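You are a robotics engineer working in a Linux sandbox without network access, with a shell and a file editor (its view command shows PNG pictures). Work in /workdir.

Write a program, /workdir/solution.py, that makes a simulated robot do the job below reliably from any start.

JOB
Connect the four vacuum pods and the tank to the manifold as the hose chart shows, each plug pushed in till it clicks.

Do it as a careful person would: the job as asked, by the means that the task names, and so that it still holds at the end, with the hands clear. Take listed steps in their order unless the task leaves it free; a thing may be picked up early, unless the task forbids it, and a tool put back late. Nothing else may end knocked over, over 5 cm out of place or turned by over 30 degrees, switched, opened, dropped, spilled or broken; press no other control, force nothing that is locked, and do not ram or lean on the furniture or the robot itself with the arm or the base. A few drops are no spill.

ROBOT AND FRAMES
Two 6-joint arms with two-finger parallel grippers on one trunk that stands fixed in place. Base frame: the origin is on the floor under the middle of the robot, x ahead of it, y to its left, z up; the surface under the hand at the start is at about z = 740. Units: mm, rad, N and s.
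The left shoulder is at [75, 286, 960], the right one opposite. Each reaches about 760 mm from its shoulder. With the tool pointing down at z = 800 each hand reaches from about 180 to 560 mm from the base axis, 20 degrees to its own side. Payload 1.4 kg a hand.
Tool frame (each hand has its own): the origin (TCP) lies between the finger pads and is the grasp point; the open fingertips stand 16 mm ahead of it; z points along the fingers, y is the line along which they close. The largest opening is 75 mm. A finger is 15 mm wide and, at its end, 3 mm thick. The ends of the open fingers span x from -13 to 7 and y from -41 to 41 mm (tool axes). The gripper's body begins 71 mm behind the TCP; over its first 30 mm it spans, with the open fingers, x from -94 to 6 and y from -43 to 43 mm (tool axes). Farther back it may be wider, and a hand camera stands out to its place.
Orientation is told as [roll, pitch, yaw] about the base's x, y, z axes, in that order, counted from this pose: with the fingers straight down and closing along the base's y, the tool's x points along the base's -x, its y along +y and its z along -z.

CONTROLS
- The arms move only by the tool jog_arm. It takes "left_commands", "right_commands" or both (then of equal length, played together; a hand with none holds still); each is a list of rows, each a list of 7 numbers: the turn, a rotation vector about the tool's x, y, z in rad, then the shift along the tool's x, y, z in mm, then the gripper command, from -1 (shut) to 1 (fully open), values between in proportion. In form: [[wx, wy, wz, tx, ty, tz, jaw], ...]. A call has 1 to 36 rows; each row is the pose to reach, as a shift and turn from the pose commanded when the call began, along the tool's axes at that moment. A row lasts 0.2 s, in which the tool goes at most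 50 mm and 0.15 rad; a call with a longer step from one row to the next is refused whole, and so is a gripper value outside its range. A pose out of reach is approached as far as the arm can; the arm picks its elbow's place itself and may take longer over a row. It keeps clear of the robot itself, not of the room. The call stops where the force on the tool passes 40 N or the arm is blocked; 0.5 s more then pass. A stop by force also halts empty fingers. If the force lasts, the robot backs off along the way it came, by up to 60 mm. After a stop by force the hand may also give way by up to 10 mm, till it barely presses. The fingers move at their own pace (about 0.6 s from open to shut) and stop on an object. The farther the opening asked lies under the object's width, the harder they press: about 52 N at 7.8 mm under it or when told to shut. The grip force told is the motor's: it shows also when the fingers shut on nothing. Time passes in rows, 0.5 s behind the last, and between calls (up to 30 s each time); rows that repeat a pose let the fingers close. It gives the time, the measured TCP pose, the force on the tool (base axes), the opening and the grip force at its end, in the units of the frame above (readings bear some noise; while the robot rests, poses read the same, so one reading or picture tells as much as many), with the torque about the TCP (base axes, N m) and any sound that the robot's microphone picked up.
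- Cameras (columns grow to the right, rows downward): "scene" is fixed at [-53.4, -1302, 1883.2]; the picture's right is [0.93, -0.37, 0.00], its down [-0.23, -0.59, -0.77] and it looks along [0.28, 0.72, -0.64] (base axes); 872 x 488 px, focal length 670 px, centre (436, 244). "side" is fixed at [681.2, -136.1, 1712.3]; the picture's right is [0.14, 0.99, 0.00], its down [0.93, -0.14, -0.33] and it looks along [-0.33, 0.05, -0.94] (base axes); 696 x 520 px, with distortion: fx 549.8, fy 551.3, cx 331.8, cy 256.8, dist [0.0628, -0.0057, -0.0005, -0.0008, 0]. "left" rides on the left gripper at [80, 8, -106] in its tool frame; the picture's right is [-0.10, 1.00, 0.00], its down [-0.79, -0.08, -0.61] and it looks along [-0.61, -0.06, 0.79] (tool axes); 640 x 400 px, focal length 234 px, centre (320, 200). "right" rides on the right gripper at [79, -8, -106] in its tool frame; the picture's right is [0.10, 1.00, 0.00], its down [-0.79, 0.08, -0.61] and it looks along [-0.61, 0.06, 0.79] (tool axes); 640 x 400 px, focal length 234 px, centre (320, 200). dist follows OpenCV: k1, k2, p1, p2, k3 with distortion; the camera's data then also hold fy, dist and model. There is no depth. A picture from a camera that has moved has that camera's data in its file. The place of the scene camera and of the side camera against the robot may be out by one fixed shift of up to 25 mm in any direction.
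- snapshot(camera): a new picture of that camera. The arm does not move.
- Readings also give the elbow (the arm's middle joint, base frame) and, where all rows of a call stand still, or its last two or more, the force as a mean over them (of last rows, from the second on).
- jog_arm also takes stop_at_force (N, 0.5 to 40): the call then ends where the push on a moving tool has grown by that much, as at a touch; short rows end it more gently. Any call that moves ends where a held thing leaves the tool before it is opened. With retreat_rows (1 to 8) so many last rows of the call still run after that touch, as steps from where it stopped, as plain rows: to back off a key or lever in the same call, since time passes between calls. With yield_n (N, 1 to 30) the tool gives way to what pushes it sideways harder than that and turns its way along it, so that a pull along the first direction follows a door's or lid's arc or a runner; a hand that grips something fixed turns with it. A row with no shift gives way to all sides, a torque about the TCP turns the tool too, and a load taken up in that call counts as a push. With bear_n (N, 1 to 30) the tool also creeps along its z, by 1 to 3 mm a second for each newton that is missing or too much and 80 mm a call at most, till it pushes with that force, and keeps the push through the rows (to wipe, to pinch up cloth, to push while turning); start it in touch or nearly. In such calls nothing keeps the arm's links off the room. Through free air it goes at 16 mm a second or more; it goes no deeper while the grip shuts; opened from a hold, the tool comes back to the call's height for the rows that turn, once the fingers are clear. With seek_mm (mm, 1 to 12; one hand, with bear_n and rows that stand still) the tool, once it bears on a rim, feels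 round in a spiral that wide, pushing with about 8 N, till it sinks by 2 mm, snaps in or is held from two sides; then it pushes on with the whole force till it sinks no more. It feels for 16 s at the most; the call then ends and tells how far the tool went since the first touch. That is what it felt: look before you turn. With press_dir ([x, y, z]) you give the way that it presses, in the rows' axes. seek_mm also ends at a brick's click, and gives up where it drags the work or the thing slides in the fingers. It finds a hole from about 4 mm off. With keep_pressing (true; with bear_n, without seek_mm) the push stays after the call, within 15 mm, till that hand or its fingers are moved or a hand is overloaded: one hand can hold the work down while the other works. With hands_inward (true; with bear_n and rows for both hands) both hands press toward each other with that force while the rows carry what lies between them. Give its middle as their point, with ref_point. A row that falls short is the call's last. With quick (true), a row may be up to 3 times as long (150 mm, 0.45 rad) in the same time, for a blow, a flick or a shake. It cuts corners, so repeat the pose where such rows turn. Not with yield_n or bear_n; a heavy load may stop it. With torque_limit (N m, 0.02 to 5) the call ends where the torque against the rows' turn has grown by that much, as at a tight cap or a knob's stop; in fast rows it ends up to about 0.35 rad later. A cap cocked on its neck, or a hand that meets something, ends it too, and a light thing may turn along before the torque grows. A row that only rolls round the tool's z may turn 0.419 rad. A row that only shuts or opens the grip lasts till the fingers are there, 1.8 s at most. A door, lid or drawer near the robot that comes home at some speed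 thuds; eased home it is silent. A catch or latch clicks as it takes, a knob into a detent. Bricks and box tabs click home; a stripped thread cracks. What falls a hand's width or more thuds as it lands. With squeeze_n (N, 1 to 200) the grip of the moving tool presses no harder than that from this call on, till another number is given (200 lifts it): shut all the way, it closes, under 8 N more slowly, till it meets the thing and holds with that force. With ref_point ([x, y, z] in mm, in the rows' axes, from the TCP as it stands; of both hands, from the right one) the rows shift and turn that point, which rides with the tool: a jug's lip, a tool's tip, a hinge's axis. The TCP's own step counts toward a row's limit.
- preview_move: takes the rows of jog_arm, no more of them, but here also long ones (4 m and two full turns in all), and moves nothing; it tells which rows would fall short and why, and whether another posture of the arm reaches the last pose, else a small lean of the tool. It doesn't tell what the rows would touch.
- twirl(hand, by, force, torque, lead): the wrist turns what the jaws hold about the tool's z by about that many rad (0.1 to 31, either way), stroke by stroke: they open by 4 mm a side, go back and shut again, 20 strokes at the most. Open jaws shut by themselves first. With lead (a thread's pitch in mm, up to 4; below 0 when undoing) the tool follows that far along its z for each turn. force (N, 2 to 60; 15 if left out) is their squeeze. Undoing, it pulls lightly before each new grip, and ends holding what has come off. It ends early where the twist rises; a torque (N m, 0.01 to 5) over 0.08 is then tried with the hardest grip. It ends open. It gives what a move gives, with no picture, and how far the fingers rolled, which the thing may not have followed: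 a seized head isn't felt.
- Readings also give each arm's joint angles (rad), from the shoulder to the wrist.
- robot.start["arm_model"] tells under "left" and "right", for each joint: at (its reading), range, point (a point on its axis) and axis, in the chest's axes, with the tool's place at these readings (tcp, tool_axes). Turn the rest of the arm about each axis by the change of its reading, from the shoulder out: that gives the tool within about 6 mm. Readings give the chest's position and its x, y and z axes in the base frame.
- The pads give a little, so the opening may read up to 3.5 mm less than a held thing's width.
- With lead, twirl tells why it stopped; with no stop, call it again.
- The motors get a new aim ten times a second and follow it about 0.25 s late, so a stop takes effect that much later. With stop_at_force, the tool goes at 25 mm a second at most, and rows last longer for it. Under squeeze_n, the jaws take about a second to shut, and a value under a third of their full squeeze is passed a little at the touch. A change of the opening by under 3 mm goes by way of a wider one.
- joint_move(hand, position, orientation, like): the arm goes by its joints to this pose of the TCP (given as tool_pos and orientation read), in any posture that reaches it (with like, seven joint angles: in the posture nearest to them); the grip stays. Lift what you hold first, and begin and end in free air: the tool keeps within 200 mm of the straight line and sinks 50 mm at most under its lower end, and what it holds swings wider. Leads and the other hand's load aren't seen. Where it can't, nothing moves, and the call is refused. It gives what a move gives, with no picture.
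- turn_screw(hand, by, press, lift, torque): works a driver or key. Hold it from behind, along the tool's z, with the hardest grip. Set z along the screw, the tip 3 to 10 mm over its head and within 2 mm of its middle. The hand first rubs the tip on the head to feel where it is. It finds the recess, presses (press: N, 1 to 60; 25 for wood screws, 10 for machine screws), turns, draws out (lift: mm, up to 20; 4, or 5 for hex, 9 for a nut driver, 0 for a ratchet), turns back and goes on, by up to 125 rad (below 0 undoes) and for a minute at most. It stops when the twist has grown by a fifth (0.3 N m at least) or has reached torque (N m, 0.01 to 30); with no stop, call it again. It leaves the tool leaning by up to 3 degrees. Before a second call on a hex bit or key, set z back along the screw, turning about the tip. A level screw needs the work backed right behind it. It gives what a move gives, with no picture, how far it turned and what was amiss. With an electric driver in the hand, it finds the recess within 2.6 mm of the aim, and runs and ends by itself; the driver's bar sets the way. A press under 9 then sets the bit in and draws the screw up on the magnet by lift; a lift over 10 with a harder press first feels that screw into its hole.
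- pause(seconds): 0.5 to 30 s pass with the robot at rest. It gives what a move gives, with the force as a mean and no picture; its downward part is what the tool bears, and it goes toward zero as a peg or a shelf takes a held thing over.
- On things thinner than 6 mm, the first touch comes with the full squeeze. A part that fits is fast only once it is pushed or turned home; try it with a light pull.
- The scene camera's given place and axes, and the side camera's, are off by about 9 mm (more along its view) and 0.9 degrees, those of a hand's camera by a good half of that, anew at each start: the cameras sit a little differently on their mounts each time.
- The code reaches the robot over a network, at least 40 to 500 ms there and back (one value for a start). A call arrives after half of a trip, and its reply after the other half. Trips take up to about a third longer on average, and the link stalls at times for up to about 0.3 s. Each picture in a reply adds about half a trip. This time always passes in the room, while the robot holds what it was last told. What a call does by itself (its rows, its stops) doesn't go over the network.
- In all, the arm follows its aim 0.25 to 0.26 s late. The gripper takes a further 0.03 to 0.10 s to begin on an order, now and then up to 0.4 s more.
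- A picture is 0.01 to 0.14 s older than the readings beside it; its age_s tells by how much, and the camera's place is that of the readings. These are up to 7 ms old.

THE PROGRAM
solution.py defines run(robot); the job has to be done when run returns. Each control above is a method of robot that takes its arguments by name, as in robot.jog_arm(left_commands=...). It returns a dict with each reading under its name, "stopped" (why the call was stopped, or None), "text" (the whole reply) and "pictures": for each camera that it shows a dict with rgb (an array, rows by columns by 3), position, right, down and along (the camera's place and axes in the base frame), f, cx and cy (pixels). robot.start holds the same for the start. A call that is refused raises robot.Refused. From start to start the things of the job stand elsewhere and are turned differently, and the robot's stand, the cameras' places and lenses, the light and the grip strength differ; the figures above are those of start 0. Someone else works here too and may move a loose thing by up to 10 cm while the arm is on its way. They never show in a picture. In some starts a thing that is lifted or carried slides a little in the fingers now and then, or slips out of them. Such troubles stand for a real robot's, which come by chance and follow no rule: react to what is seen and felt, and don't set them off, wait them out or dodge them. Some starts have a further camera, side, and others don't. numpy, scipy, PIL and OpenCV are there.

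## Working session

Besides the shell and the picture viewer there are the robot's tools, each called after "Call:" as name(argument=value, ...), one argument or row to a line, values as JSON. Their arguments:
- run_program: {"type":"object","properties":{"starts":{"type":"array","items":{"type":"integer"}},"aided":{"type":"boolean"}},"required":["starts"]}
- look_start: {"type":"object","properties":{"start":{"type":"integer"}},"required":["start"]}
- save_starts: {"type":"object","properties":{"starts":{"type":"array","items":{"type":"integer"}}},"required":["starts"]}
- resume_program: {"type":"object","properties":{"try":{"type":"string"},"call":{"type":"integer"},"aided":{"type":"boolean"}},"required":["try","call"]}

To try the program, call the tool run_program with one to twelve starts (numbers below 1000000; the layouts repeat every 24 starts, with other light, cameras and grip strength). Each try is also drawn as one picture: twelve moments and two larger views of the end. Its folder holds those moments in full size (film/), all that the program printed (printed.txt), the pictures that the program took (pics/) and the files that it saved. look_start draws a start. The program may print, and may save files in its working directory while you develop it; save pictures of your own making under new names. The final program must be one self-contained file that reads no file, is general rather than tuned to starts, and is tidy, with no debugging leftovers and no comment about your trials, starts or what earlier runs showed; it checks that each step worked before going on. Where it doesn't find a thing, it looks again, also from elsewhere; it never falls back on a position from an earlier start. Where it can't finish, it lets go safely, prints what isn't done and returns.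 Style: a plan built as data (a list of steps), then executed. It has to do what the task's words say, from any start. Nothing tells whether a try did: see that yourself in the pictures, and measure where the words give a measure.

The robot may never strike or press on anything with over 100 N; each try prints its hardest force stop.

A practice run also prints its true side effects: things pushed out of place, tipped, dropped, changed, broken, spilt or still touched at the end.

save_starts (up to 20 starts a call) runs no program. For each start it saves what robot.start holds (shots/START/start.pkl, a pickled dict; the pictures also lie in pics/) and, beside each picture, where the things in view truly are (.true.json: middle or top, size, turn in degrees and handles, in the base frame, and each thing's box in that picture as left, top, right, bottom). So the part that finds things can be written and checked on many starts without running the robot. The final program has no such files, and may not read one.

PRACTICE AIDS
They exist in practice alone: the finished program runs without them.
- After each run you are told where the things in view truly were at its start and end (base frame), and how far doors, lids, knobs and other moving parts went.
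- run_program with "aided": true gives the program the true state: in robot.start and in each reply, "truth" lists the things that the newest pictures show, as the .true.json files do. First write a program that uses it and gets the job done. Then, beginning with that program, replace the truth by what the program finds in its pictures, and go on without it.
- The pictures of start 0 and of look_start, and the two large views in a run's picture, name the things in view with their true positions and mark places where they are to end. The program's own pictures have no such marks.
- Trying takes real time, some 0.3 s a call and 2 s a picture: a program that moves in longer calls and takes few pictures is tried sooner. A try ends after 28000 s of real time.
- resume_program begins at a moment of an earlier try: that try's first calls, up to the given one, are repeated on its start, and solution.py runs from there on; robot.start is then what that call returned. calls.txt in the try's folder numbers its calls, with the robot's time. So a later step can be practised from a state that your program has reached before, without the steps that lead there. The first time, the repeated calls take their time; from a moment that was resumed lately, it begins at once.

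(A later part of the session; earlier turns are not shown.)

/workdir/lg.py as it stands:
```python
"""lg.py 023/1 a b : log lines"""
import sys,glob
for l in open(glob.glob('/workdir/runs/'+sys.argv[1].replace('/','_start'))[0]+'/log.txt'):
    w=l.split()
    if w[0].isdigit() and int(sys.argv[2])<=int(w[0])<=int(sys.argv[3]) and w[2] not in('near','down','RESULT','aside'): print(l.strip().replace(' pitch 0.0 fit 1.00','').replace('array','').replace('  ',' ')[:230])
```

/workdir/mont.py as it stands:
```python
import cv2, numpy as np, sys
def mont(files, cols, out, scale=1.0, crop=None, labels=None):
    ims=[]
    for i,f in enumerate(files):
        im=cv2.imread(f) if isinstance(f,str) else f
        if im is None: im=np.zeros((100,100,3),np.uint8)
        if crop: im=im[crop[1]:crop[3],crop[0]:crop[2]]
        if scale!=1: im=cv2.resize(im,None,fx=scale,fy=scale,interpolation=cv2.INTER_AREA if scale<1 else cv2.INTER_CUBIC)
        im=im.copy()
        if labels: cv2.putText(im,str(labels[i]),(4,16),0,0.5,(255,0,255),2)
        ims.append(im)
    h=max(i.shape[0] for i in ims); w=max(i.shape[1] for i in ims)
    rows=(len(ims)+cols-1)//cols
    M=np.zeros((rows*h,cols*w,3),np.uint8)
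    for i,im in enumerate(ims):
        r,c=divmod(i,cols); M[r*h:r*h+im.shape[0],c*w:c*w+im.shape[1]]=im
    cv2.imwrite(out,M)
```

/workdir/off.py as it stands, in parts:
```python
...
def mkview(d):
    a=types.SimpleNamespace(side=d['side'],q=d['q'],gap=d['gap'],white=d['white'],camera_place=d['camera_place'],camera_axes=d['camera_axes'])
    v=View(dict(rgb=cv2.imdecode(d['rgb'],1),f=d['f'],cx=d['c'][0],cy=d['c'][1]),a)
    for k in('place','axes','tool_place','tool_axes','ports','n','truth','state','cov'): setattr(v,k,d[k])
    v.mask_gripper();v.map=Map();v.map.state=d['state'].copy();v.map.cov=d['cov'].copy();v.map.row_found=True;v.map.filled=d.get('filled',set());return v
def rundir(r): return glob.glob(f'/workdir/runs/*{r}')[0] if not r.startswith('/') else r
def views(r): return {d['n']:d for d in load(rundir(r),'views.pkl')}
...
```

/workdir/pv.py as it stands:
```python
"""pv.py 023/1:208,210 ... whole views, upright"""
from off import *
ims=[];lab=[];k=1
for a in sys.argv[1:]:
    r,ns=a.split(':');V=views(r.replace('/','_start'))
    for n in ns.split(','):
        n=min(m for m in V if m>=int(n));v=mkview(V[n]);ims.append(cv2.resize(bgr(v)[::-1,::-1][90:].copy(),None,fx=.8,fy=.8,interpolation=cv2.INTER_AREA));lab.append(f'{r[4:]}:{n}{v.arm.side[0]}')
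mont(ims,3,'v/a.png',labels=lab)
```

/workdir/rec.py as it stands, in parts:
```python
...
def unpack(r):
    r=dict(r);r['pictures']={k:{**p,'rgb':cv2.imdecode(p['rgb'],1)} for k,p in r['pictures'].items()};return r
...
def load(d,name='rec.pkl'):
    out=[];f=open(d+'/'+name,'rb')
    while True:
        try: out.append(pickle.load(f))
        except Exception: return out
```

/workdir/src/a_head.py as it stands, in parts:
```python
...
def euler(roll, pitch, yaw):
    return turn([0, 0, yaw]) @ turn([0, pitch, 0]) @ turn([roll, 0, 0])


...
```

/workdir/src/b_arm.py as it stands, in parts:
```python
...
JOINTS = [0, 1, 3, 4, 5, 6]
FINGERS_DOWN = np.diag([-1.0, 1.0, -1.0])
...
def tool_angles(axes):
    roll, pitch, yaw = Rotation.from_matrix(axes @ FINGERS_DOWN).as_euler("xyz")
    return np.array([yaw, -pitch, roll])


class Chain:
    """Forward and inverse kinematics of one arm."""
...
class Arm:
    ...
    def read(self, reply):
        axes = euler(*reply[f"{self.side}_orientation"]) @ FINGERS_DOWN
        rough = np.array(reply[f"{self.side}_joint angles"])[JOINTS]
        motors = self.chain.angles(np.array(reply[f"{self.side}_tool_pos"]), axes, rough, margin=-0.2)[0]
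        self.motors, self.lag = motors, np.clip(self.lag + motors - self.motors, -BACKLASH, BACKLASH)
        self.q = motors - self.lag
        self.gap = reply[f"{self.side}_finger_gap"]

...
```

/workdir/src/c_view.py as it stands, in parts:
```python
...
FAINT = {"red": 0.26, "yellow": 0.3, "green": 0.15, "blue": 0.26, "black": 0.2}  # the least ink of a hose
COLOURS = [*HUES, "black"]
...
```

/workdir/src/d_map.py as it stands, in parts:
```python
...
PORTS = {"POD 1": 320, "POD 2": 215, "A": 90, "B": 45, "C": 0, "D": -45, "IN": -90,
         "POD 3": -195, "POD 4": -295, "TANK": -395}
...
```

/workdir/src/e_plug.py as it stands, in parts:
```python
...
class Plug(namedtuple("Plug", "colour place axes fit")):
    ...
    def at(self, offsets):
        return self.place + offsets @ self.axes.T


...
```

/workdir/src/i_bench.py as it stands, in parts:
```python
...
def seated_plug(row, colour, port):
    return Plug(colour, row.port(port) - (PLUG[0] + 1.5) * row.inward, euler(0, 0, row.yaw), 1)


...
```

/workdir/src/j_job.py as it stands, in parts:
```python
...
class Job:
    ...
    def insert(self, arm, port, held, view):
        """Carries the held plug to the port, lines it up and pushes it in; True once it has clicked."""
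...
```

```bash
cd /workdir && cat calls.py; python calls.py 026_start1 right 394 401 | cut -c1-200; python lg.py 026/1 126 146 | cut -c1-200 | grep "MOVE\|slit\|push\|near -3"; python lg.py 026/13 315 345 | cut -c1-200 | grep "PROVE\|MISS\|resync\|CHECK"
```

```text
import sys; sys.path.insert(0,'/workdir')
from off import *
L=load(rundir(sys.argv[1]));sd=sys.argv[2];std={'t','stopped','pictures','truth','chest position','chest axes'}
for i in range(int(sys.argv[3]),int(sys.argv[4])+1):
    n,k,r=L[i]
    if n!='jog_arm': continue
    rows=k.get(sd+'_commands')
    print(i,r['t'],len(rows) if rows else 0,np.array(rows[-1]).round(2) if rows else '',r[sd+'_tool_pos'],r[sd+'_joint angles'],r[sd+'_contact_force'],r['stopped'],{a:b for a,b in r.items() if a not in std and not a.startswith(('left','right'))})
    if len(sys.argv)>5 and rows: print(np.array(rows))
394 670.8 0  [266.6, -400.6, 1019.4] [-0.38, 0.01, 0.0, 1.66, 1.482, 1.573, -0.387] [2.1, 0.0, 0.0] None {'text': "t: 670.8|left joints allow a turn about the tool's z of: [2.094, -2.094]|stops so far
395 673.1 0  [266.6, -400.5, 1019.4] [-0.38, 0.01, 0.0, 1.66, 1.482, 1.573, -0.387] [2.2, 0.8, 0.2] None {'text': "t: 673.1|left joints allow a turn about the tool's z of: [2.094, -2.094]|stops so far
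396 674.9 0  [266.6, -400.5, 1019.5] [-0.38, 0.01, 0.0, 1.66, 1.482, 1.573, -0.387] [1.5, -0.4, -0.9] None {'text': "t: 674.9|left joints allow a turn about the tool's z of: [2.094, -2.094]|stops so f
397 677.2 7 [-0.00  0.01  0.00 -1.52 -0.67  2.44  1.00] [268.2, -401.7, 1018.4] [-0.384, 0.026, 0.0, 1.649, 1.487, 1.569, -0.387] [-4.4, 3.3, -3.3] None {'text': "t: 677.2|left joints allow a turn abo
398 679.2 0  [268.2, -401.7, 1018.5] [-0.384, 0.026, 0.0, 1.649, 1.487, 1.569, -0.387] [-3.2, 1.8, -3.0] None {'text': "t: 679.2|left joints allow a turn about the tool's z of: [2.443, -1.745]|stops s
399 680.4 0  [268.0, -401.6, 1018.6] [-0.384, 0.026, 0.0, 1.649, 1.489, 1.567, -0.387] [-2.5, 2.2, -2.2] None {'text': "t: 680.4|left joints allow a turn about the tool's z of: [2.443, -1.745]|stops s
400 681.6 0  [268.1, -401.6, 1018.6] [-0.384, 0.026, 0.0, 1.649, 1.489, 1.567, -0.387] [-3.2, 1.8, -2.8] None {'text': "t: 681.6|left joints allow a turn about the tool's z of: [2.443, -1.745]|heard: 
401 683.4 0  [268.1, -401.6, 1018.6] [-0.384, 0.026, 0.0, 1.649, 1.489, 1.567, -0.387] [-3.2, 2.6, -1.7] None {'text': "t: 683.4|left joints allow a turn about the tool's z of: [2.443, -1.745]|stops s
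126 214 MOVE blue POD 2 left Plug blue [311.0 226.0 747.4] yaw 95.4 pitch 0.0 fit 0.77 2.10
140 237 slit True 3 [421.3 193.6 771.0] blue [-5.5 -0.2 15.9] yaw 180.0 pitch 34.9 fit 0.37 [-41.0  2.8 -2.8] REL -41 3 -4 t91
145 247 push [7.6 0.2 1.3] snap REL 9 0 0 t91
325 479 PROVE POD 1 14.20 [-0.3 -0.5 0.4] REL 7 0 0 t91
331 490 PROVE POD 2 14.30 [-0.3 -1.0 1.4] REL 8 0 0 t91
337 502 PROVE B 0.00 [-4.0 -1.2 -0.7] REL 8 0 -2 t96
```

```bash
cd /workdir && cat > calls.py <<'EOF'
import sys; sys.path.insert(0,'/workdir')
from off import *
L=load(rundir(sys.argv[1].replace('/','_start')));sd=sys.argv[2]
st=unpack(L[0][2]);ch=Chain(st,sd);np.set_printoptions(precision=2)
f=lambda a,p=0:' '.join('%.*f'%(p,x) for x in a)
for i in range(int(sys.argv[3]),int(sys.argv[4])+1):
    n,k,r=L[i]
    if n!='jog_arm': continue
    rows=k.get(sd+'_commands')
    if not rows: continue
    ang=tool_angles(euler(*r[sd+'_orientation'])@FINGERS_DOWN)
    print(i,'n%d'%len(rows),'row',f(rows[-1][:3],2),f(rows[-1][3:6]),'| pos',f(r[sd+'_tool_pos']),'ang',f(ang,2),'| q',f(np.array(r[sd+'_joint angles'])[JOINTS],2),'| F',f(r[sd+'_contact_force']),'g%.1f'%r[sd+'_finger_gap'],r['stopped'] or '',[(a,b) for a,b in r.items() if 'reach' in a or a=='heard'] or '')
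EOF
python calls.py 026/1 left 140 147; python calls.py 026/1 left 394 401;  python calls.py 026/13 left 226 232; python calls.py 026/13 left 334 338
```

```text
141 n3 row 0.02 -0.01 0.01 -20 -5 2 | pos 361 189 787 ang -0.02 0.62 0.01 | q 0.44 0.23 2.54 -0.21 1.82 0.35 | F -4 2 2 g14.0  
142 n2 row 0.01 -0.02 -0.00 -9 -0 9 | pos 369 189 783 ang -0.01 0.62 0.00 | q 0.42 0.27 2.52 -0.23 1.80 0.34 | F -3 0 3 g14.0  
143 n2 row -0.00 -0.00 0.00 -5 1 5 | pos 376 191 782 ang -0.02 0.62 0.00 | q 0.40 0.29 2.50 -0.23 1.80 0.32 | F -5 1 2 g14.0  
144 n2 row 0.00 -0.00 0.00 -6 -0 7 | pos 384 191 779 ang -0.03 0.62 0.02 | q 0.40 0.32 2.47 -0.23 1.80 0.30 | F -9 2 6 g14.0  
145 n15 row -0.00 -0.00 0.00 -2 0 2 | pos 392 191 780 ang -0.03 0.63 0.01 | q 0.39 0.33 2.45 -0.24 1.79 0.29 | F 4 -3 -2 g13.8  [('heard', 'snap')]
146 n1 row 0.00 0.00 0.00 0 0 0 | pos 392 191 780 ang -0.03 0.63 0.01 | q 0.39 0.33 2.45 -0.24 1.79 0.29 | F -0 -0 0 g28.1  
147 n5 row -0.01 -0.02 -0.01 -46 -0 -93 | pos 378 186 883 ang -0.03 0.66 -0.00 | q 0.42 -0.04 2.35 0.20 1.80 0.31 | F 1 2 -5 g28.1  
394 n15 row 0.00 0.00 0.00 -2 0 2 | pos 392 296 782 ang -0.04 0.74 0.03 | q 0.02 0.27 2.65 -0.52 1.58 -0.02 | F -11 -1 18 g13.9  
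395 n1 row 0.00 0.00 0.00 0 0 0 | pos 392 296 782 ang -0.04 0.74 0.03 | q 0.02 0.27 2.66 -0.53 1.58 -0.02 | F -0 -0 1 g27.7  
396 n5 row -0.01 -0.01 0.01 -56 2 -86 | pos 380 295 885 ang -0.05 0.79 0.03 | q 0.03 -0.20 2.57 -0.01 1.58 -0.01 | F -0 -0 -4 g27.7  
397 n7 row 0.00 0.14 -0.00 32 -105 27 | pos 369 190 838 ang -0.05 0.61 0.03 | q 0.42 0.08 2.43 0.07 1.81 0.31 | F -0 0 3 g27.7  
398 n6 row 0.02 -0.02 -0.01 15 -1 60 | pos 382 195 778 ang -0.04 0.59 0.02 | q 0.38 0.32 2.45 -0.18 1.77 0.29 | F -7 -0 12 g27.5  
399 n1 row 0.00 0.00 0.00 0 0 0 | pos 377 195 775 ang -0.04 0.56 0.01 | q 0.38 0.33 2.45 -0.16 1.76 0.29 | F -11 2 6 g0.1  
400 n1 row 0.00 0.00 0.00 0 0 0 | pos 390 192 780 ang -0.03 0.62 -0.00 | q 0.38 0.33 2.45 -0.23 1.77 0.29 | F -3 0 1 g27.8  [('heard', 'pop')]
401 n5 row -0.01 0.00 -0.01 -43 1 -94 | pos 376 191 883 ang -0.02 0.65 0.00 | q 0.41 -0.04 2.35 0.22 1.80 0.31 | F 0 1 -3 g27.8  
227 n3 row -0.01 0.05 0.00 -23 -3 4 | pos 469 -34 803 ang 0.06 0.59 -0.03 | q 0.75 0.86 1.36 0.47 1.96 0.71 | F -7 7 1 g13.5  
228 n2 row 0.00 0.01 0.00 -4 -0 8 | pos 476 -34 798 ang 0.05 0.58 -0.03 | q 0.74 0.90 1.31 0.49 1.95 0.70 | F -7 6 1 g13.5  
229 n2 row 0.02 -0.02 -0.01 -8 -3 6 | pos 481 -32 795 ang 0.04 0.57 -0.03 | q 0.73 0.91 1.29 0.48 1.94 0.68 | F -2 0 3 g13.5  
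230 n2 row -0.01 0.01 -0.00 -5 0 8 | pos 485 -32 793 ang 0.03 0.55 -0.01 | q 0.72 0.95 1.22 0.55 1.93 0.68 | F -14 7 9 g13.6  
231 n15 row -0.00 -0.00 0.00 -3 -0 2 | pos 490 -32 793 ang 0.03 0.56 -0.00 | q 0.72 0.96 1.20 0.55 1.94 0.67 | F -2 -4 10 g13.6  [('heard', 'snap')]
232 n1 row 0.00 0.00 0.00 0 0 0 | pos 496 -33 791 ang 0.05 0.57 -0.02 | q 0.71 0.97 1.20 0.52 1.94 0.67 | F -6 4 2 g27.9  
334 n5 row -0.01 -0.02 0.00 -50 -4 -92 | pos 485 134 884 ang 0.03 0.69 -0.04 | q 0.43 0.37 1.88 0.24 1.82 0.36 | F 3 -0 -4 g27.9  
335 n8 row -0.02 0.12 0.00 41 -168 14 | pos 461 -33 855 ang 0.02 0.55 -0.01 | q 0.76 0.80 1.24 0.68 1.94 0.70 | F -1 1 3 g27.9  
336 n6 row 0.00 0.00 0.00 15 0 65 | pos 481 -28 793 ang 0.02 0.55 0.01 | q 0.73 0.94 1.24 0.56 1.94 0.68 | F -3 0 7 g27.9  
337 n1 row 0.00 0.00 0.00 0 0 0 | pos 480 -34 792 ang 0.03 0.54 -0.02 | q 0.73 0.94 1.23 0.54 1.92 0.68 | F -9 6 4 g0.0  
338 n1 row 0.00 0.00 0.00 0 0 0 | pos 480 -29 792 ang 0.02 0.54 0.01 | q 0.73 0.94 1.24 0.55 1.94 0.67 | F -0 -0 4 g28.0  
```

```bash
cd /workdir && cat > tr.py <<'EOF'
"""tr.py 026/1 colour a b : true plug places per call"""
import sys; sys.path.insert(0,'/workdir')
from off import *
L=load(rundir(sys.argv[1].replace('/','_start')));last=None
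for i in range(int(sys.argv[3]),int(sys.argv[4])+1):
    T=[t for t in L[i][2].get('truth') or [] if sys.argv[2] in t['name'] and 'plug' in t['name']]
    o=' '.join('(%d %d %d y%s t%s)'%(*t['centre'],t.get('yaw',t.get('turn')),t['tilt']) for t in T)
    if o!=last: print(i,o)
    last=o
EOF
python tr.py 026/1 blue 394 402; python tr.py 026/13 yellow 334 339; python - <<'EOF'
import sys; sys.path.insert(0,'/workdir')
from off import *
L=load(rundir('026_start1'));print(L[398][2]['truth'][10])
EOF
ls runs/026_start1 runs/026_start1/film; python pv.py 026/1:404,407
```

```text
394 (407 190 772 y-5.0 t91) (406 -71 772 y70.0 t90)
398 (405 189 766 y38.0 t109) (406 -71 772 y70.0 t90)
399 (403 189 762 y34.0 t119) (406 -71 772 y70.0 t90)
400 (399 189 766 y70.0 t104) (406 -71 772 y70.0 t90)
334 (507 245 772 y67.0 t91) (506 -31 771 y129.0 t92)
336 (507 245 772 y67.0 t91) (506 -31 771 y155.0 t94)
337 (507 245 772 y67.0 t91) (506 -30 770 y153.0 t96)
338 (507 245 772 y67.0 t91) (506 -32 770 y-157.0 t96)
339 (507 245 772 y68.0 t91) (505 -31 771 y-149.0 t94)
{'name': 'blue hose plug', 'centre': [405.0, 189.0, 766.0], 'size': [15.0, 15.0, 46.0], 'yaw': 38.0, 'tilt': 109, 'foot_top_z': [750.0, 782.0]}
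runs/026_start1:
calls.txt
film
film.png
log.txt
pics
printed.txt
rec.pkl
solution.py
views.pkl

runs/026_start1/film:
00_0s.png
01_42s.png
02_83s.png
03_109s.png
04_160s.png
05_234s.png
06_330s.png
07_458s.png
08_638s.png
09_747s.png
10_878s.png
11_1023s.png
```

View /workdir/v/a.png

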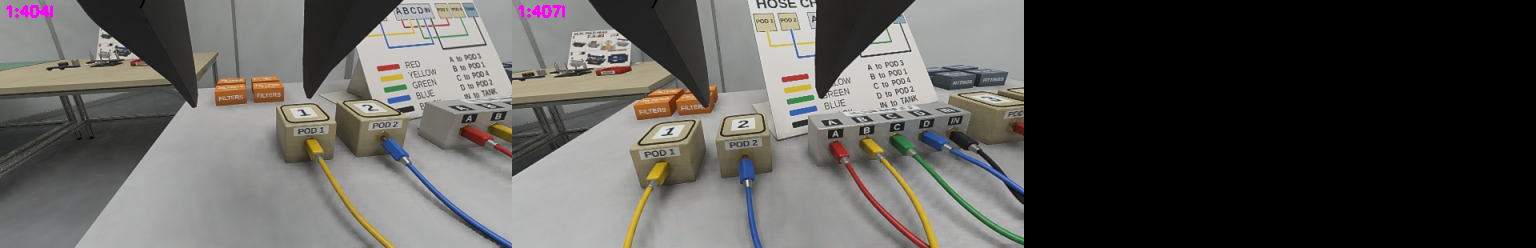

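```bash
cd /workdir && cat > t40.py <<'EOF'
from off import *
import pickle
CH={'POD 4':'green','C':'green','POD 2':'blue','D':'blue','POD 3':'red','A':'red','TANK':'black','IN':'black','POD 1':'yellow','B':'yellow'}
def seat_shows(view,row,colour,port):
    pts=seated_plug(row,colour,port).at(np.array([[(x,y,3) for x in(-8,-4,0,4,8)] for y in range(-6,7,3)]))
    ink=view.at(view.ink(colour),pts)
    return np.max(np.mean(np.minimum(ink/FAINT[colour],1),axis=1))
R=[]
for d in sorted(glob.glob('runs/026*'))+sorted(glob.glob('runs/024*'))[:6]:
    V=views('/workdir/'+d);first=[v for v in V.values() if v['n']>14][0]
    x,y=first['state'][36:38];rx=min((420,470,520),key=lambda k:abs(k-x));ry=min((-125,-75,-25,25,75,125),key=lambda k:abs(k-y+x*first['state'][38]))
    for n,dd in V.items():
        if dd['gap']<70 or n<14 or not dd['truth']: continue
        v=mkview(dd);T=np.array([t['centre'] for t in dd['truth'] if 'plug' in t['name']])
        tilt=np.degrees(tool_angles(v.tool_axes)[1])
        for p,c in CH.items():
            seat=np.array([rx-14,ry+PORTS[p],771]);dist=np.linalg.norm(T-seat,axis=1).min()
            s=seat_shows(v,v.map,c,p)
            R.append((d[5:],n,p,c,dist<10,p in v.map.filled,s,tilt,np.linalg.norm(v.place-seat),p in v.ports))
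pickle.dump(R,open('seat.pkl','wb'))
for name,sel in(('top',lambda r:r[7]<10),('low',lambda r:r[7]>=10)):
  for c in COLOURS:
    for occ in(True,False):
        s=np.array([r[6] for r in R if sel(r) and r[3]==c and r[4]==occ and r[8]<420]);s=s[np.isfinite(s)]
        if len(s): print(name,c,occ,len(s),np.percentile(s,[0,1,5,50,95,99,100]))
print([r for r in R if r[4] and r[9]])
EOF
OMP_NUM_THREADS=1 python t40.py
```

```text
top red True 336 [0.80 0.89 1.00 1.00 1.00 1.00 1.00]
top red False 185 [0.00 0.00 0.00 0.00 0.48 0.72 0.75]
top yellow True 96 [1.00 1.00 1.00 1.00 1.00 1.00 1.00]
top yellow False 396 [0.07 0.09 0.13 0.38 0.71 0.78 0.81]
top green True 346 [0.97 1.00 1.00 1.00 1.00 1.00 1.00]
top green False 86 [0.00 0.00 0.00 0.00 0.01 0.02 0.02]
top blue True 315 [0.65 0.67 1.00 1.00 1.00 1.00 1.00]
top blue False 183 [0.00 0.00 0.00 0.00 0.00 0.01 0.01]
top black True 196 [1.00 1.00 1.00 1.00 1.00 1.00 1.00]
top black False 284 [0.20 0.24 0.32 0.50 0.70 0.81 1.00]
low red True 55 [1.00 1.00 1.00 1.00 1.00 1.00 1.00]
low red False 12 [0.00 0.00 0.00 0.00 0.00 0.00 0.00]
low yellow True 45 [1.00 1.00 1.00 1.00 1.00 1.00 1.00]
low yellow False 21 [0.12 0.13 0.17 0.69 0.85 0.88 0.88]
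low green True 56 [0.48 0.53 0.70 1.00 1.00 1.00 1.00]
low green False 9 [0.00 0.00 0.00 0.00 0.19 0.22 0.22]
low blue True 59 [0.69 0.71 0.80 1.00 1.00 1.00 1.00]
low blue False 8 [0.00 0.00 0.00 0.00 0.00 0.00 0.00]
low black True 49 [1.00 1.00 1.00 1.00 1.00 1.00 1.00]
low black False 16 [0.21 0.22 0.22 0.45 0.78 0.78 0.78]
[('026_start1', 407, 'POD 3', 'red', True, True, nan, 34.818941948605556, 470.05871496354445, True), ('026_start1', 416, 'B', 'yellow', True, True, nan, 35.05447111415118, 442.5277307592146, True), ('026_start1', 443, 'POD 2', 'blue', True, True, 1.0, 35.25328663529661, 321.9961986500058, True), ('026_start1', 443, 'B', 'yellow', True, False, nan, 35.25328663529661, 446.7435282704082, True), ('024_start17', 469, 'B', 'yellow', True, True, nan, 35.65781787222331, 515.2124287091149, True), ('024_start17', 478, 'B', 'yellow', True, False, 1.0, 29.365331421222628, 367.0296062419092, True)]
```

```bash
cd /workdir && for a in "23 273 279" "23 285 291" "12 257 268" "1 300 308"; do set -- $a; python lg.py 026/$1 $2 $3 | grep "MOVE\|MISS\|high" | cut -c1-170; python calls.py 026/$1 right $2 $3 | cut -c1-330 | grep -i "reach\|block" | sed -E 's/row [^|]*\|//'; done; python calls.py 026/12 left 257 268 | cut -c1-330| sed -E 's/row [^|]*\|//'; cat exp/reach.py | head -40
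```

```text
273 470 MOVE yellow POD 1 right Piece yellow [183.5 112.0 747.4] yaw 101.1 TO [58.9 11.6 0.0 -0.3] 12.41
274 479 MISS [('right', ([190.9, 103.4, 836.5,  1.5,  0.4,  0.6]), ([ 8.7, -7.9, 46.3])), ('left', ([ 270.0, 400.0, 1020.0,  0.0,  0.0,  0.0]), ([-1.5, 0.3, -0.9]))]
275 481 MISS [('right', ([190.9, 103.4, 836.5,  1.5,  0.4,  0.6]), ([ 5.4, -7.2, 29.2]))]
274 n18  pos 198 100 882 ang 1.49 0.44 0.54 | q 1.03 0.65 1.44 0.93 0.90 -0.53 | F 3 5 -0 g50.0 stopped in row 17 (right hand): the arm was blocked (arm near the robot's body); the commanded pose is now the measured one [('right hand out of reach, approached as far as the arm can', "row 16 (row 
275 n5  pos 194 100 865 ang 1.50 0.43 0.55 | q 1.04 0.68 1.45 0.90 0.90 -0.54 | F -0 -1 4 g50.0  [('right hand out of reach, approached as far as the arm can', "row 2 (row 2: the arm would meet the robot's body; short by 21.0 mm and 0.035 rad)")]
285 494 MOVE yellow B right Piece yellow [187.3 -93.1 747.4] yaw 78.2 TO [92.7 80.9 0.0 0.0] 13.85
286 503 MISS [('right', ([192.0, -97.1, 836.1,  1.3,  0.1,  0.6]), ([ 2.3, -2.0, 24.2])), ('left', ([ 270.0, 400.0, 1020.0,  0.0,  0.0,  0.0]), ([-1.3, -0.0, 2.0]))]
287 504 MISS [('right', ([192.0, -97.1, 836.1,  1.3,  0.1,  0.6]), ([ 2.2, 0.3, 16.1]))]
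288 505 MISS [('right', ([194.1, -96.8, 892.2,  1.3,  0.1,  0.5]), ([ 0.2,  0.4, -39.7]))]
286 n16  pos 195 -96 859 ang 1.32 0.14 0.52 | q 0.75 0.31 2.04 0.98 1.07 -0.66 | F -0 0 2 g49.8  [('right hand out of reach, approached as far as the arm can', "row 13 (row 13: the arm would meet the robot's body; short by 6.0 mm and 0.017 rad)")]
287 n4  pos 194 -93 851 ang 1.33 0.15 0.53 | q 0.76 0.33 2.06 0.94 1.06 -0.67 | F 1 -1 2 g49.8  [('right hand out of reach, approached as far as the arm can', "row 1 (row 1: the arm would meet the robot's body; short by 9.0 mm and 0.017 rad)")]
288 n3  pos 195 -93 850 ang 1.33 0.15 0.53 | q 0.76 0.33 2.06 0.94 1.06 -0.67 | F -1 -0 3 g49.8  [('right hand out of reach, approached as far as the arm can', "row 1 (row 1: the arm would meet the robot's body; short by 6.0 mm and 0.0 rad)")]
257 455 MOVE yellow POD 1 left Plug yellow [196.0 182.0 747.4] yaw 93.8 pitch 0.0 fit 0.60 TO [87.8 35.8 0.0 -0.4] 5.54
258 463 MISS [('right', ([ 270.0, -400.0, 1020.0,  0.0,  0.0,  0.0]), ([-2.2, 1.3, -0.9])), ('left', ([201.5, 179.4, 840.5,  1.6,  0.1,  0.6]), ([-2.1, 0.6, 15.3]))]
260 464 high yellow [191.0 184.0 747.4] yaw 90.8 pitch 0.0 fit 0.70 (0.15, 0, 0.55, False)
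263 469 MISS [('left', ([197.6, 181.8, 768.2,  1.6,  0.1,  0.6]), ([-7.0, 1.6, 9.8]))]
265 472 MISS [('left', ([197.6, 181.8, 760.2,  1.6,  0.1,  0.6]), ([-7.3, 1.2, 16.4]))]
258 n18  pos 271 -402 1019 ang 0.05 0.01 -0.01 | q -0.37 0.01 1.66 1.46 1.58 -0.42 | F 3 -0 0 g75.0  [('left hand out of reach, approached as far as the arm can', "row 16 (row 16: the arm would meet the robot's body; short by 14.0 mm and 0.0 rad)")]
300 507 MOVE yellow POD 1 right Plug yellow [202.0 167.0 747.4] yaw 89.2 pitch 0.0 fit 0.73 TO [90.4 28.7 0.0 -0.4] 5.89
301 514 MISS [('right', ([207.4, 157.1, 840.9,  1.3,  0.4,  0.6]), ([-0.7, -3.5, 15.3])), ('left', ([ 270.0, 400.0, 1020.0,  0.0,  0.0,  0.0]), ([-2.0, 1.0, -0.3]))]
303 515 high yellow [203.0 190.0 747.4] yaw 89.2 pitch 0.0 fit 0.76 (0.5, 0, 0.3, False)
301 n17  pos 206 151 853 ang 1.28 0.41 0.60 | q 1.06 0.81 1.29 0.78 0.90 -0.27 | F -5 -7 1 g49.8  [('right hand out of reach, approached as far as the arm can', "row 15 (row 15: the arm would meet the robot's body; short by 13.0 mm and 0.0 rad)")]
258 n18  pos 202 177 855 ang 1.59 0.12 0.55 | q 0.39 0.26 2.20 1.24 1.46 1.98 | F -0 1 3 g49.6  [('left hand out of reach, approached as far as the arm can', "row 16 (row 16: the arm would meet the robot's body; short by 14.0 mm and 0.0 rad)")]
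259 n4  pos 207 175 836 ang 1.61 0.12 0.56 | q 0.38 0.31 2.22 1.16 1.45 1.99 | F -1 0 3 g49.6  
261 n5  pos 201 177 788 ang 1.55 0.13 0.56 | q 0.41 0.46 2.27 0.97 1.47 1.96 | F -2 1 3 g27.8  
263 n3  pos 193 182 777 ang 1.60 0.11 0.59 | q 0.37 0.50 2.31 0.92 1.44 1.97 | F 9 2 25 g27.3  
264 n1  pos 194 181 775 ang 1.61 0.11 0.59 | q 0.37 0.50 2.32 0.91 1.44 1.97 | F 7 4 20 g17.9  
265 n3  pos 192 180 775 ang 1.60 0.12 0.61 | q 0.38 0.52 2.29 0.94 1.44 1.97 | F 5 2 13 g18.2 stopped in row 3 (left hand): the force on the tool passed its limit at 45 N (the readings are from after the stop); the commanded pose is now the measured one 
266 n1  pos 191 179 779 ang 1.60 0.12 0.63 | q 0.38 0.52 2.29 0.96 1.42 1.97 | F 0 0 2 g28.2  
267 n5  pos 193 180 871 ang 1.60 0.12 0.61 | q 0.38 0.23 2.20 1.32 1.44 1.97 | F 0 -1 -3 g28.2  
268 n17  pos 298 199 999 ang 0.04 -0.01 -0.01 | q 0.33 0.11 1.64 1.40 1.56 0.38 | F -6 2 -3 g75.2  

def run(robot):
    job=Job(robot);L=job.arms[1]
    L.opening=28
    job.body.travel({L:[pose_at([330,200,900])],job.arms[0]:[pose_at([270,-400,1020])]})
    o,oa=L.chain.pose(L.aim)
    first=True
    for y in(0,120,180,300):
      for yaw,tilt in((-90,.15),(-90,-.2),(90,-.2),(55,0),(-55,0),(0,-.35)):
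        out=[]
        for lean in(0,.3,.55,.7):
            g=Grasp(L,tilt,0,lean*np.sign(yaw),False)
            xs=[300,300]+list(range(260,149,-5));rows=[]
            for k,x in enumerate(xs):
                pose=shifted(g.pose(Plug('red',np.array([x,y,LYING]),euler(0,0,np.radians(yaw)),1)),60*UP*(k==0))
                rows.append(np.r_[turn_of(oa.T@tool_axes(*pose[3:])),(pose[:3]-o)@oa,-.25].tolist())
            try: r=robot.preview_move(left_commands=rows)
            except robot.Refused as e: print('ref',e);continue
            if first or lean==.55 and yaw==-90 and tilt>0: print(r['text'][:900],{k:v for k,v in r.items() if k!='text'});first=False
            import pickle;pickle.dump((y,yaw,tilt,lean,xs,r['text']),open('reach.pkl','ab'))
```

```bash
cd /workdir && python lg.py 026/3 140 300 | grep "MOVE\|seen\|CHECK\|HEARD [pt]" | cut -c1-250; python tr.py 026/3 yellow 0 300 | tail -12;  OMP_NUM_THREADS=1 python tv.py 026/3:26,141,156,243,282,297
```

```text
142 249 seen black (304 416 91 0.80) (331 -108 -89 0.80); red (313 198 85 0.74) (319 -325 -85 0.73); yellow (299 -388 -74 0.80)
142 249 MOVE black TANK right Plug black [ 331.0 -108.0 747.4] yaw -89.2 pitch 0.0 fit 0.80 TO [  3.9 -270.0  0.0  0.0] 6.25
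157 282 seen black (312 152 91 0.80) (339 -374 -89 0.76); red (293 113 75 0.75) (331 -400 -80 0.70); yellow (299 -386 -75 0.80)
157 282 MOVE black IN right Plug black [312.0 152.0 747.4] yaw 90.8 pitch 0.0 fit 0.80 4.39
181 323 seen black (289 -101 94 0.57) (337 -441 -75 0.74); red (283 77 85 0.75) (319 -443 -89 0.73); yellow (300 -387 -69 0.78)
181 323 MOVE black TANK right Plug black [ 337.0 -441.0 747.4] yaw -75.4 pitch 0.0 fit 0.74 7.19
193 347 seen black (337 -443 -71 0.72); red (286 71 91 0.76) (319 -447 -85 0.71); yellow (299 -389 -65 0.78)
193 347 MOVE red A right Plug red [286.0 71.0 747.4] yaw 90.8 pitch 0.0 fit 0.76 0.00
217 390 seen black (311 -311 105 0.59) (339 -437 -80 0.81); red (303 -318 -75 0.73); yellow (295 -363 -55 0.79)
217 390 MOVE black TANK right Plug black [ 339.0 -437.0 747.4] yaw -80.0 pitch 0.0 fit 0.81 5.00
241 431 seen red (303 -318 -75 0.64); yellow (295 -363 -55 0.79)
244 436 seen red (303 -318 -75 0.69); yellow (297 -366 -55 0.81)
244 436 MOVE red POD 3 right Plug red [ 303.0 -318.0 747.4] yaw -75.4 pitch 0.0 fit 0.69 3.51
254 457 HEARD pop
277 488 CHECK ['POD 1', 'B', 'TANK']
280 492 seen black (404 -367 -75 0.66); yellow (296 -364 -55 0.80)
283 496 seen black (404 -367 -75 0.66); yellow (297 -365 -60 0.83)
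283 496 MOVE black TANK right Piece black [ 398.3 -323.6 747.4] yaw -92.6 TO [-61.3 -27.2  0.0 -0.3] 10.66
295 521 HEARD thud
298 526 seen black (328 -405 -91 0.81); yellow (294 -364 -60 0.79)
298 526 MOVE black TANK right Plug black [ 328.0 -405.0 747.4] yaw -90.8 pitch 0.0 fit 0.81 5.00
130 (184 117 747 y42.0 t90) (299 -390 747 y120.0 t90)
131 (184 117 747 y81.0 t90) (299 -390 747 y120.0 t90)
172 (184 117 747 y82.0 t90) (299 -390 747 y123.0 t90)
176 (184 117 747 y75.0 t90) (299 -390 747 y134.0 t90)
177 (184 117 747 y73.0 t90) (299 -390 747 y132.0 t90)
187 (184 117 747 y70.0 t90) (299 -390 747 y138.0 t90)
188 (184 117 747 y66.0 t90) (299 -390 747 y142.0 t90)
189 (184 117 747 y56.0 t90) (299 -390 747 y132.0 t90)
203 (182 134 747 y76.0 t90) (294 -366 747 y-176.0 t90)
205 (182 134 747 y76.0 t90) (294 -366 747 y152.0 t90)
256 (182 134 747 y76.0 t90) (294 -366 747 y164.0 t90)
293 (182 135 747 y76.0 t90) (294 -366 747 y163.0 t90)
```

View /workdir/v/a.png

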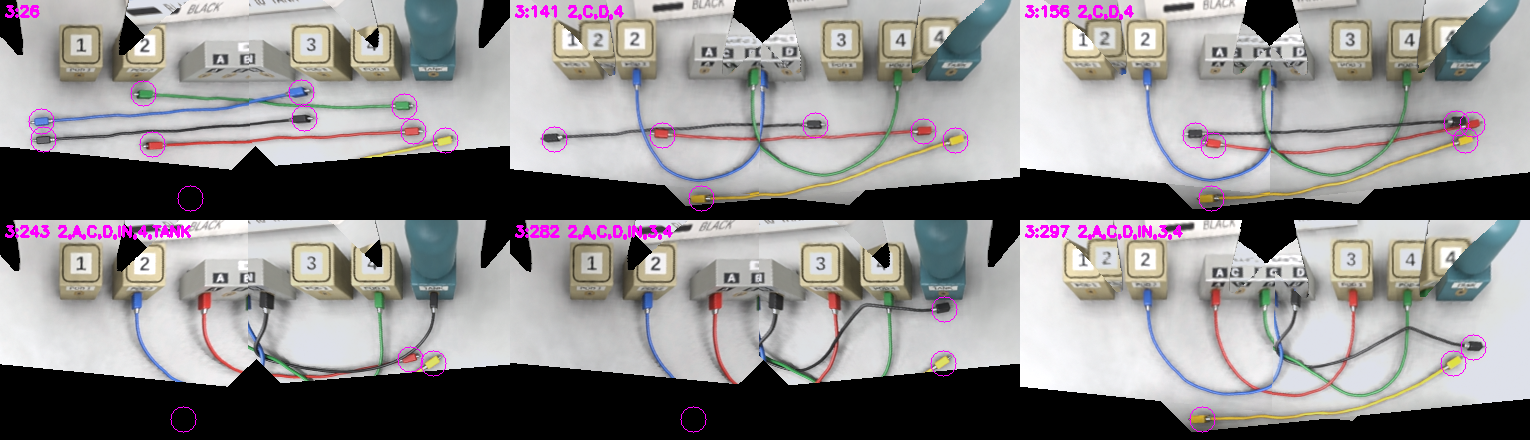

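```bash
cd /workdir && python lg.py 026/5 200 670 | grep "MOVE" | sed -E 's/ pitch [-0-9.]+//; s/(Plug|Piece) [a-z]+/\1/' | cut -c1-130; OMP_NUM_THREADS=1 python tv.py 026/5:29,203,244,271,303,339,394,445,478,513,560,613
```

```text
204 309 MOVE black TANK right Plug [300.0 -97.0 747.4] yaw -100.0 fit 0.81 TO [118.2 -20.8  0.0  0.6] 5.71
217 331 MOVE black TANK right Plug [302.0 -97.0 747.4] yaw -100.0 fit 0.81 TO [118.2 -20.8  0.0  0.6] 10.71
230 359 MOVE black TANK right Piece [317.4 -51.3 747.4] yaw -95.4 TO [116.6 -41.2  0.0  0.5] 11.51
245 391 MOVE black TANK right Plug [ 450.0 -133.0 747.4] yaw -60.0 fit 0.79 0.00
272 427 MOVE black IN right Plug [334.0 27.0 747.4] yaw 100.0 fit 0.58 0.53
284 446 MOVE black IN left Piece [336.0 52.7 747.4] yaw -89.5 TO [ 0.5 -56.0  0.0  0.0] 12.85
295 463 MOVE black IN left Plug [358.0 -49.0 747.4] yaw -66.2 fit 0.58 0.18
304 477 MOVE black IN right Plug [333.0 22.0 747.4] yaw 95.4 fit 0.58 5.88
313 493 MOVE black IN left Plug [ 372.0 -166.0 747.4] yaw -89.2 fit 0.59 4.21
322 508 MOVE black IN right Plug [358.0 -50.0 747.4] yaw 100.0 fit 0.58 5.88
331 524 MOVE black IN right Plug [ 208.0 -116.0 747.4] yaw 86.2 fit 0.59 3.40
340 539 MOVE red POD 3 right Plug [330.0 75.0 747.4] yaw -89.2 fit 0.84 TO [ 122.6 -178.2  0.0  0.3] 7.21
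356 563 MOVE black IN right Plug [ 207.0 -122.0 747.4] yaw 89.2 fit 0.61 7.40
368 580 MOVE black IN right Piece [ 439.8 -350.4 747.4] yaw -37.2 TO [-47.8 36.3  0.0  0.0] 10.25
395 612 MOVE black TANK right Plug [ 427.0 -374.0 747.4] yaw -35.4 fit 0.79 0.00
422 648 MOVE black IN right Plug [340.0 63.0 747.4] yaw 93.8 fit 0.80 7.63
446 693 MOVE red A left Piece [362.5 29.0 747.4] yaw 10.2 TO [60.4 10.9 0.0 0.0] 13.05
461 721 MOVE red A left Piece [498.2 140.7 747.4] yaw 115.6 TO [-67.4 103.4  0.0  0.0] 15.05
479 752 MOVE red POD 3 right Plug [336.0 62.0 747.4] yaw -69.2 fit 0.64 7.10
488 765 MOVE red POD 3 left Piece [350.1 211.3 747.4] yaw -134.5 TO [ 21.8 -63.4  0.0  0.3] 12.06
502 786 MOVE red POD 3 left Piece [323.9 122.5 747.4] yaw -75.4 TO [ 74.4 -166.6  0.0  0.1] 11.77
514 804 MOVE red A left Piece [497.4 147.2 747.4] yaw 115.5 TO [-66.5 89.0  0.0  0.0] 14.45
535 831 MOVE red POD 3 right Plug [346.0 68.0 747.4] yaw -70.8 fit 0.64 13.10
549 860 MOVE red A left Piece [484.8 296.0 747.4] yaw 167.7 TO [-106.8  23.3  0.0  0.0] 14.85
561 874 MOVE red POD 3 left Piece [374.0 251.7 747.4] yaw -124.2 TO [ 15.9 -83.3  0.0  0.3] 12.91
575 896 MOVE red A left Piece [437.1 299.5 747.4] yaw -157.9 TO [-116.1 -47.1  0.0  0.0] 15.45
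593 920 MOVE red POD 3 left Piece [483.1 132.6 747.4] yaw -69.2 TO [ -44.2 -305.7  0.0  -0.4] 20.37
614 953 MOVE red POD 3 right Plug [ 452.0 -223.0 747.4] yaw -75.4 fit 0.63 0.00
```

View /workdir/v/a.png

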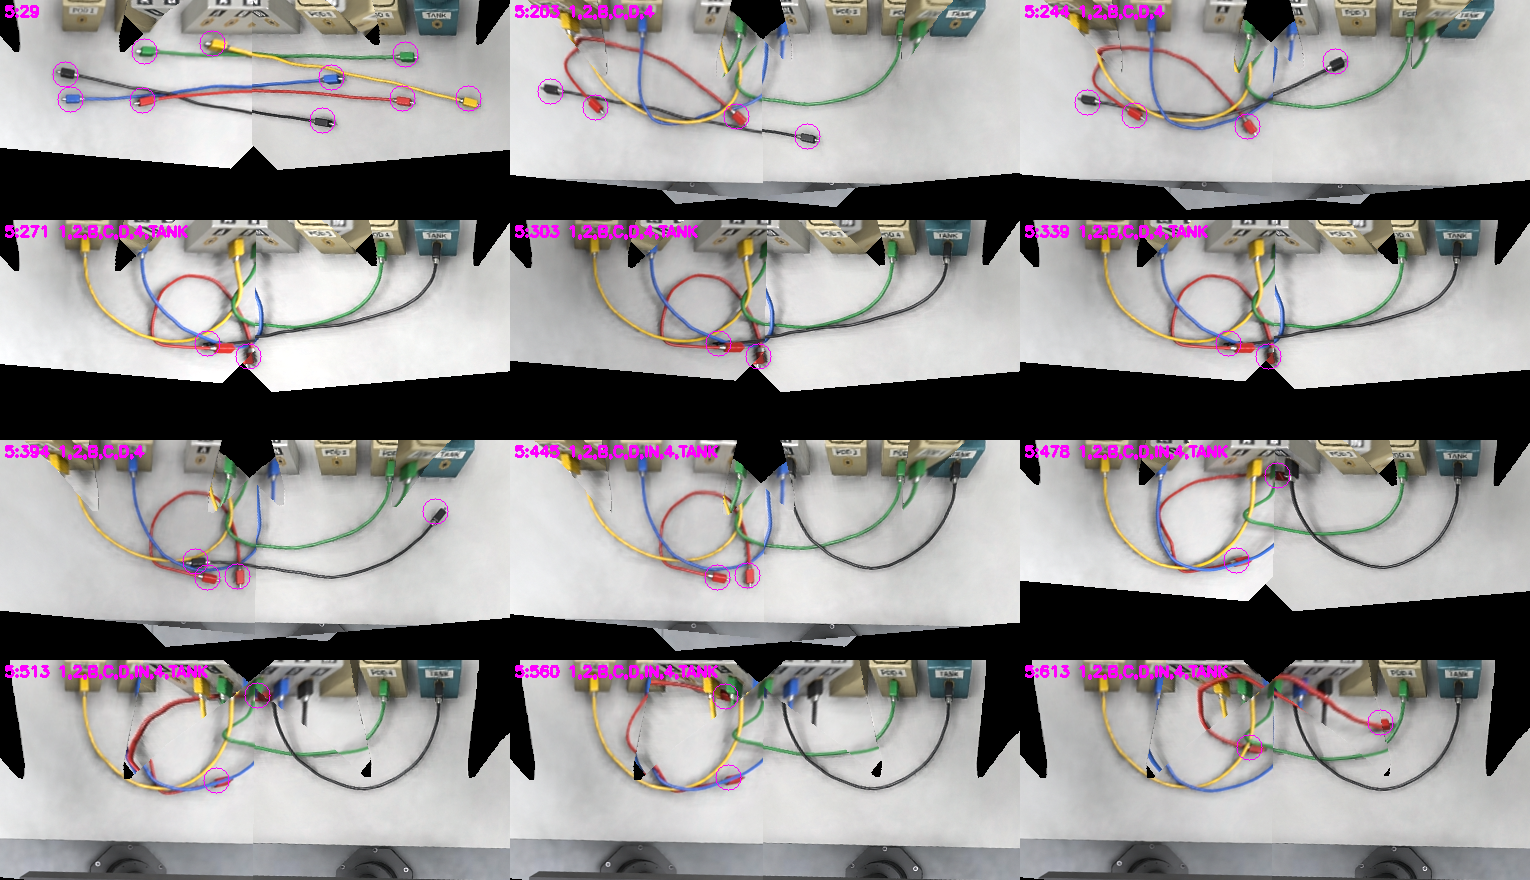

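```bash
cd /workdir && python lg.py 026/14 128 545 | grep "MOVE\| low " | grep -v "green\|yellow"| sed -E 's/ pitch [-0-9.]+//; s/(Plug|Piece) [a-z]+/\1/' | cut -c1-130; OMP_NUM_THREADS=1 python tv.py 026/14:128,155,171,232,248,275,317,427,535
```

```text
129 275 MOVE red POD 3 right Plug [ 348.0 -393.0 747.4] yaw -84.6 fit 0.74 7.82
133 285 low red [ 347.9 -393.4 747.8] yaw -84.7 fit 0.88 0.09 TRUE 372 -387 748 t91
156 322 MOVE red A left Piece [353.4 42.3 747.4] yaw 24.6 TO [-54.6 -25.0  0.0  0.0] 10.25
160 332 low red [352.1 45.1 747.4] yaw 30.3 fit 0.85 0.05 TRUE 415 84 751 t85
172 354 MOVE red A left Plug [406.0 71.0 747.4] yaw 20.0 fit 0.63 8.10
176 363 low red [413.9 73.2 749.6] yaw 32.2 fit 0.78 0.32 TRUE 414 85 752 t85
249 485 MOVE blue POD 2 left Plug [295.0 296.0 747.4] yaw 84.6 fit 0.83 0.00
253 496 low blue [296.4 300.1 747.6] yaw 84.5 fit 0.83 0.02 TRUE 295 307 747 t90
276 533 MOVE blue D left Plug [ 306.0 -125.0 747.4] yaw -80.0 fit 0.72 0.00
428 799 MOVE blue D left Plug [ 291.0 -128.0 747.4] yaw -90.8 fit 0.65 6.58
432 808 low blue [ 286.4 -134.5 747.6] yaw -86.6 fit 0.25 0.53 TRUE 302 -123 749 t87
439 820 MOVE blue D left Piece [283.3 -69.0 747.4] yaw -92.6 TO [ 4.1 89.9 0.0 0.0] 10.50
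443 831 low blue [283.3 -69.0 747.4] yaw -86.9 fit 0.81 0.22 TRUE 302 -123 749 t87
525 971 MOVE blue D left Plug [ 288.0 -108.0 747.4] yaw -95.4 fit 0.60 11.05
529 982 low blue [ 287.3 -113.4 752.6] yaw -95.7 fit 0.39 0.54 TRUE 301 -111 748 t88
536 994 MOVE blue D left Piece [294.7 -16.2 747.4] yaw -96.6 TO [ 6.9 59.6 0.0 0.0] 10.65
540 1005 low blue [293.7 -16.1 747.4] yaw -96.6 fit 0.82 0.18 TRUE 301 -111 748 t88
```

View /workdir/v/a.png

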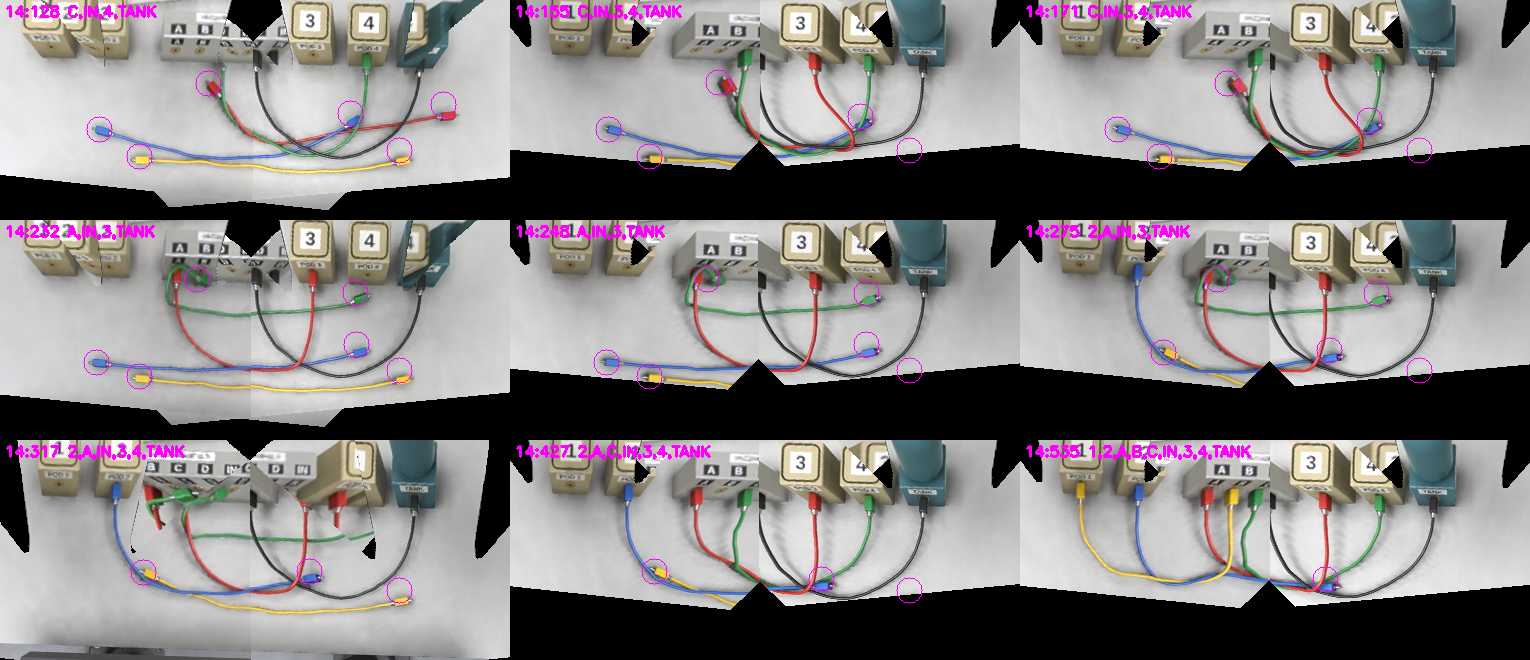

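```bash
cd /workdir && cat mv.py | head -30; OMP_NUM_THREADS=1 python mv.py 026/14:428,525,276 026/1:153,179 026/11:96,128 026/12:175 026/13:263,199 026/3:78,181 026/5:204
```

```text
"""mv.py 024/1:148,159 ... : high and low views of picks (upright), detector and fit re-run"""
from off import *
import re
def box(v,p):
    c=np.array([(x,y,z) for x in(-1,1) for y in(-1,1) for z in(-1,1)])*PLUG
    E=[np.linspace(a,b,6) for i,a in enumerate(c) for b in c[:i] if (a!=b).sum()==1 and a[2]+b[2]>0]+[np.linspace([13,0,0],[23,0,0],6)]
    return v.project(p.at(np.vstack(E)))
def picks(r):
    out={};cur=None
    for l in open(rundir(r.replace('/','_start'))+'/log.txt'):
        w=l.split()
        if len(w)<4: continue
        if w[2]=='MOVE':
            m=re.search(r'(Plug|Piece) (\w+) \[(.*?)\] yaw (\S+)',l);cur=out[int(w[0])]=dict(thing={'Plug':Plug,'Piece':Piece}[m[1]](m[2],np.array(m[3].split(),float),euler(0,0,np.radians(float(m[4]))),1))
        elif w[2] in('high','low','grip'): cur[w[2]]=int(w[0])
    return out
if __name__=='__main__':
  ims=[];lab=[]
  for a in sys.argv[1:]:
    r,ns=a.split(':');V=views(r.replace('/','_start'));P=picks(r)
    for n in map(int,ns.split(',')):
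        p=P[n];t=p['thing'];h=mkview(V[p['high']]);isp=not isinstance(t,Piece)
        a=max(loose_plugs(h.map,h,t.colour,t.place),default=None,key=lambda p:p.fit) if isp else find_hose(h,t)
        S=[(h,a)]
        if 'low' in p and a:
            l=mkview(V[p['low']]);S.append((l,fit_lying(h,l,a) if isp else find_hose(l,a)))
        for v,q in S:
            c=(q or t).place;w=int(95*v.focus/np.linalg.norm(c-v.place))
            ims.append(cv2.resize(zoom(v,v.project(c),(w,w),190/w,[(box(v,q),(255,0,255))] if q else []),(190,190))[::-1,::-1].copy());lab.append('%s:%d %s %s'%(r[4:],n,t.colour[:3],q and '%.2f z%d'%(q.fit,q.place[2]-740)))
        if len(S)<2: ims.append(0*ims[-1]);lab.append('')
```

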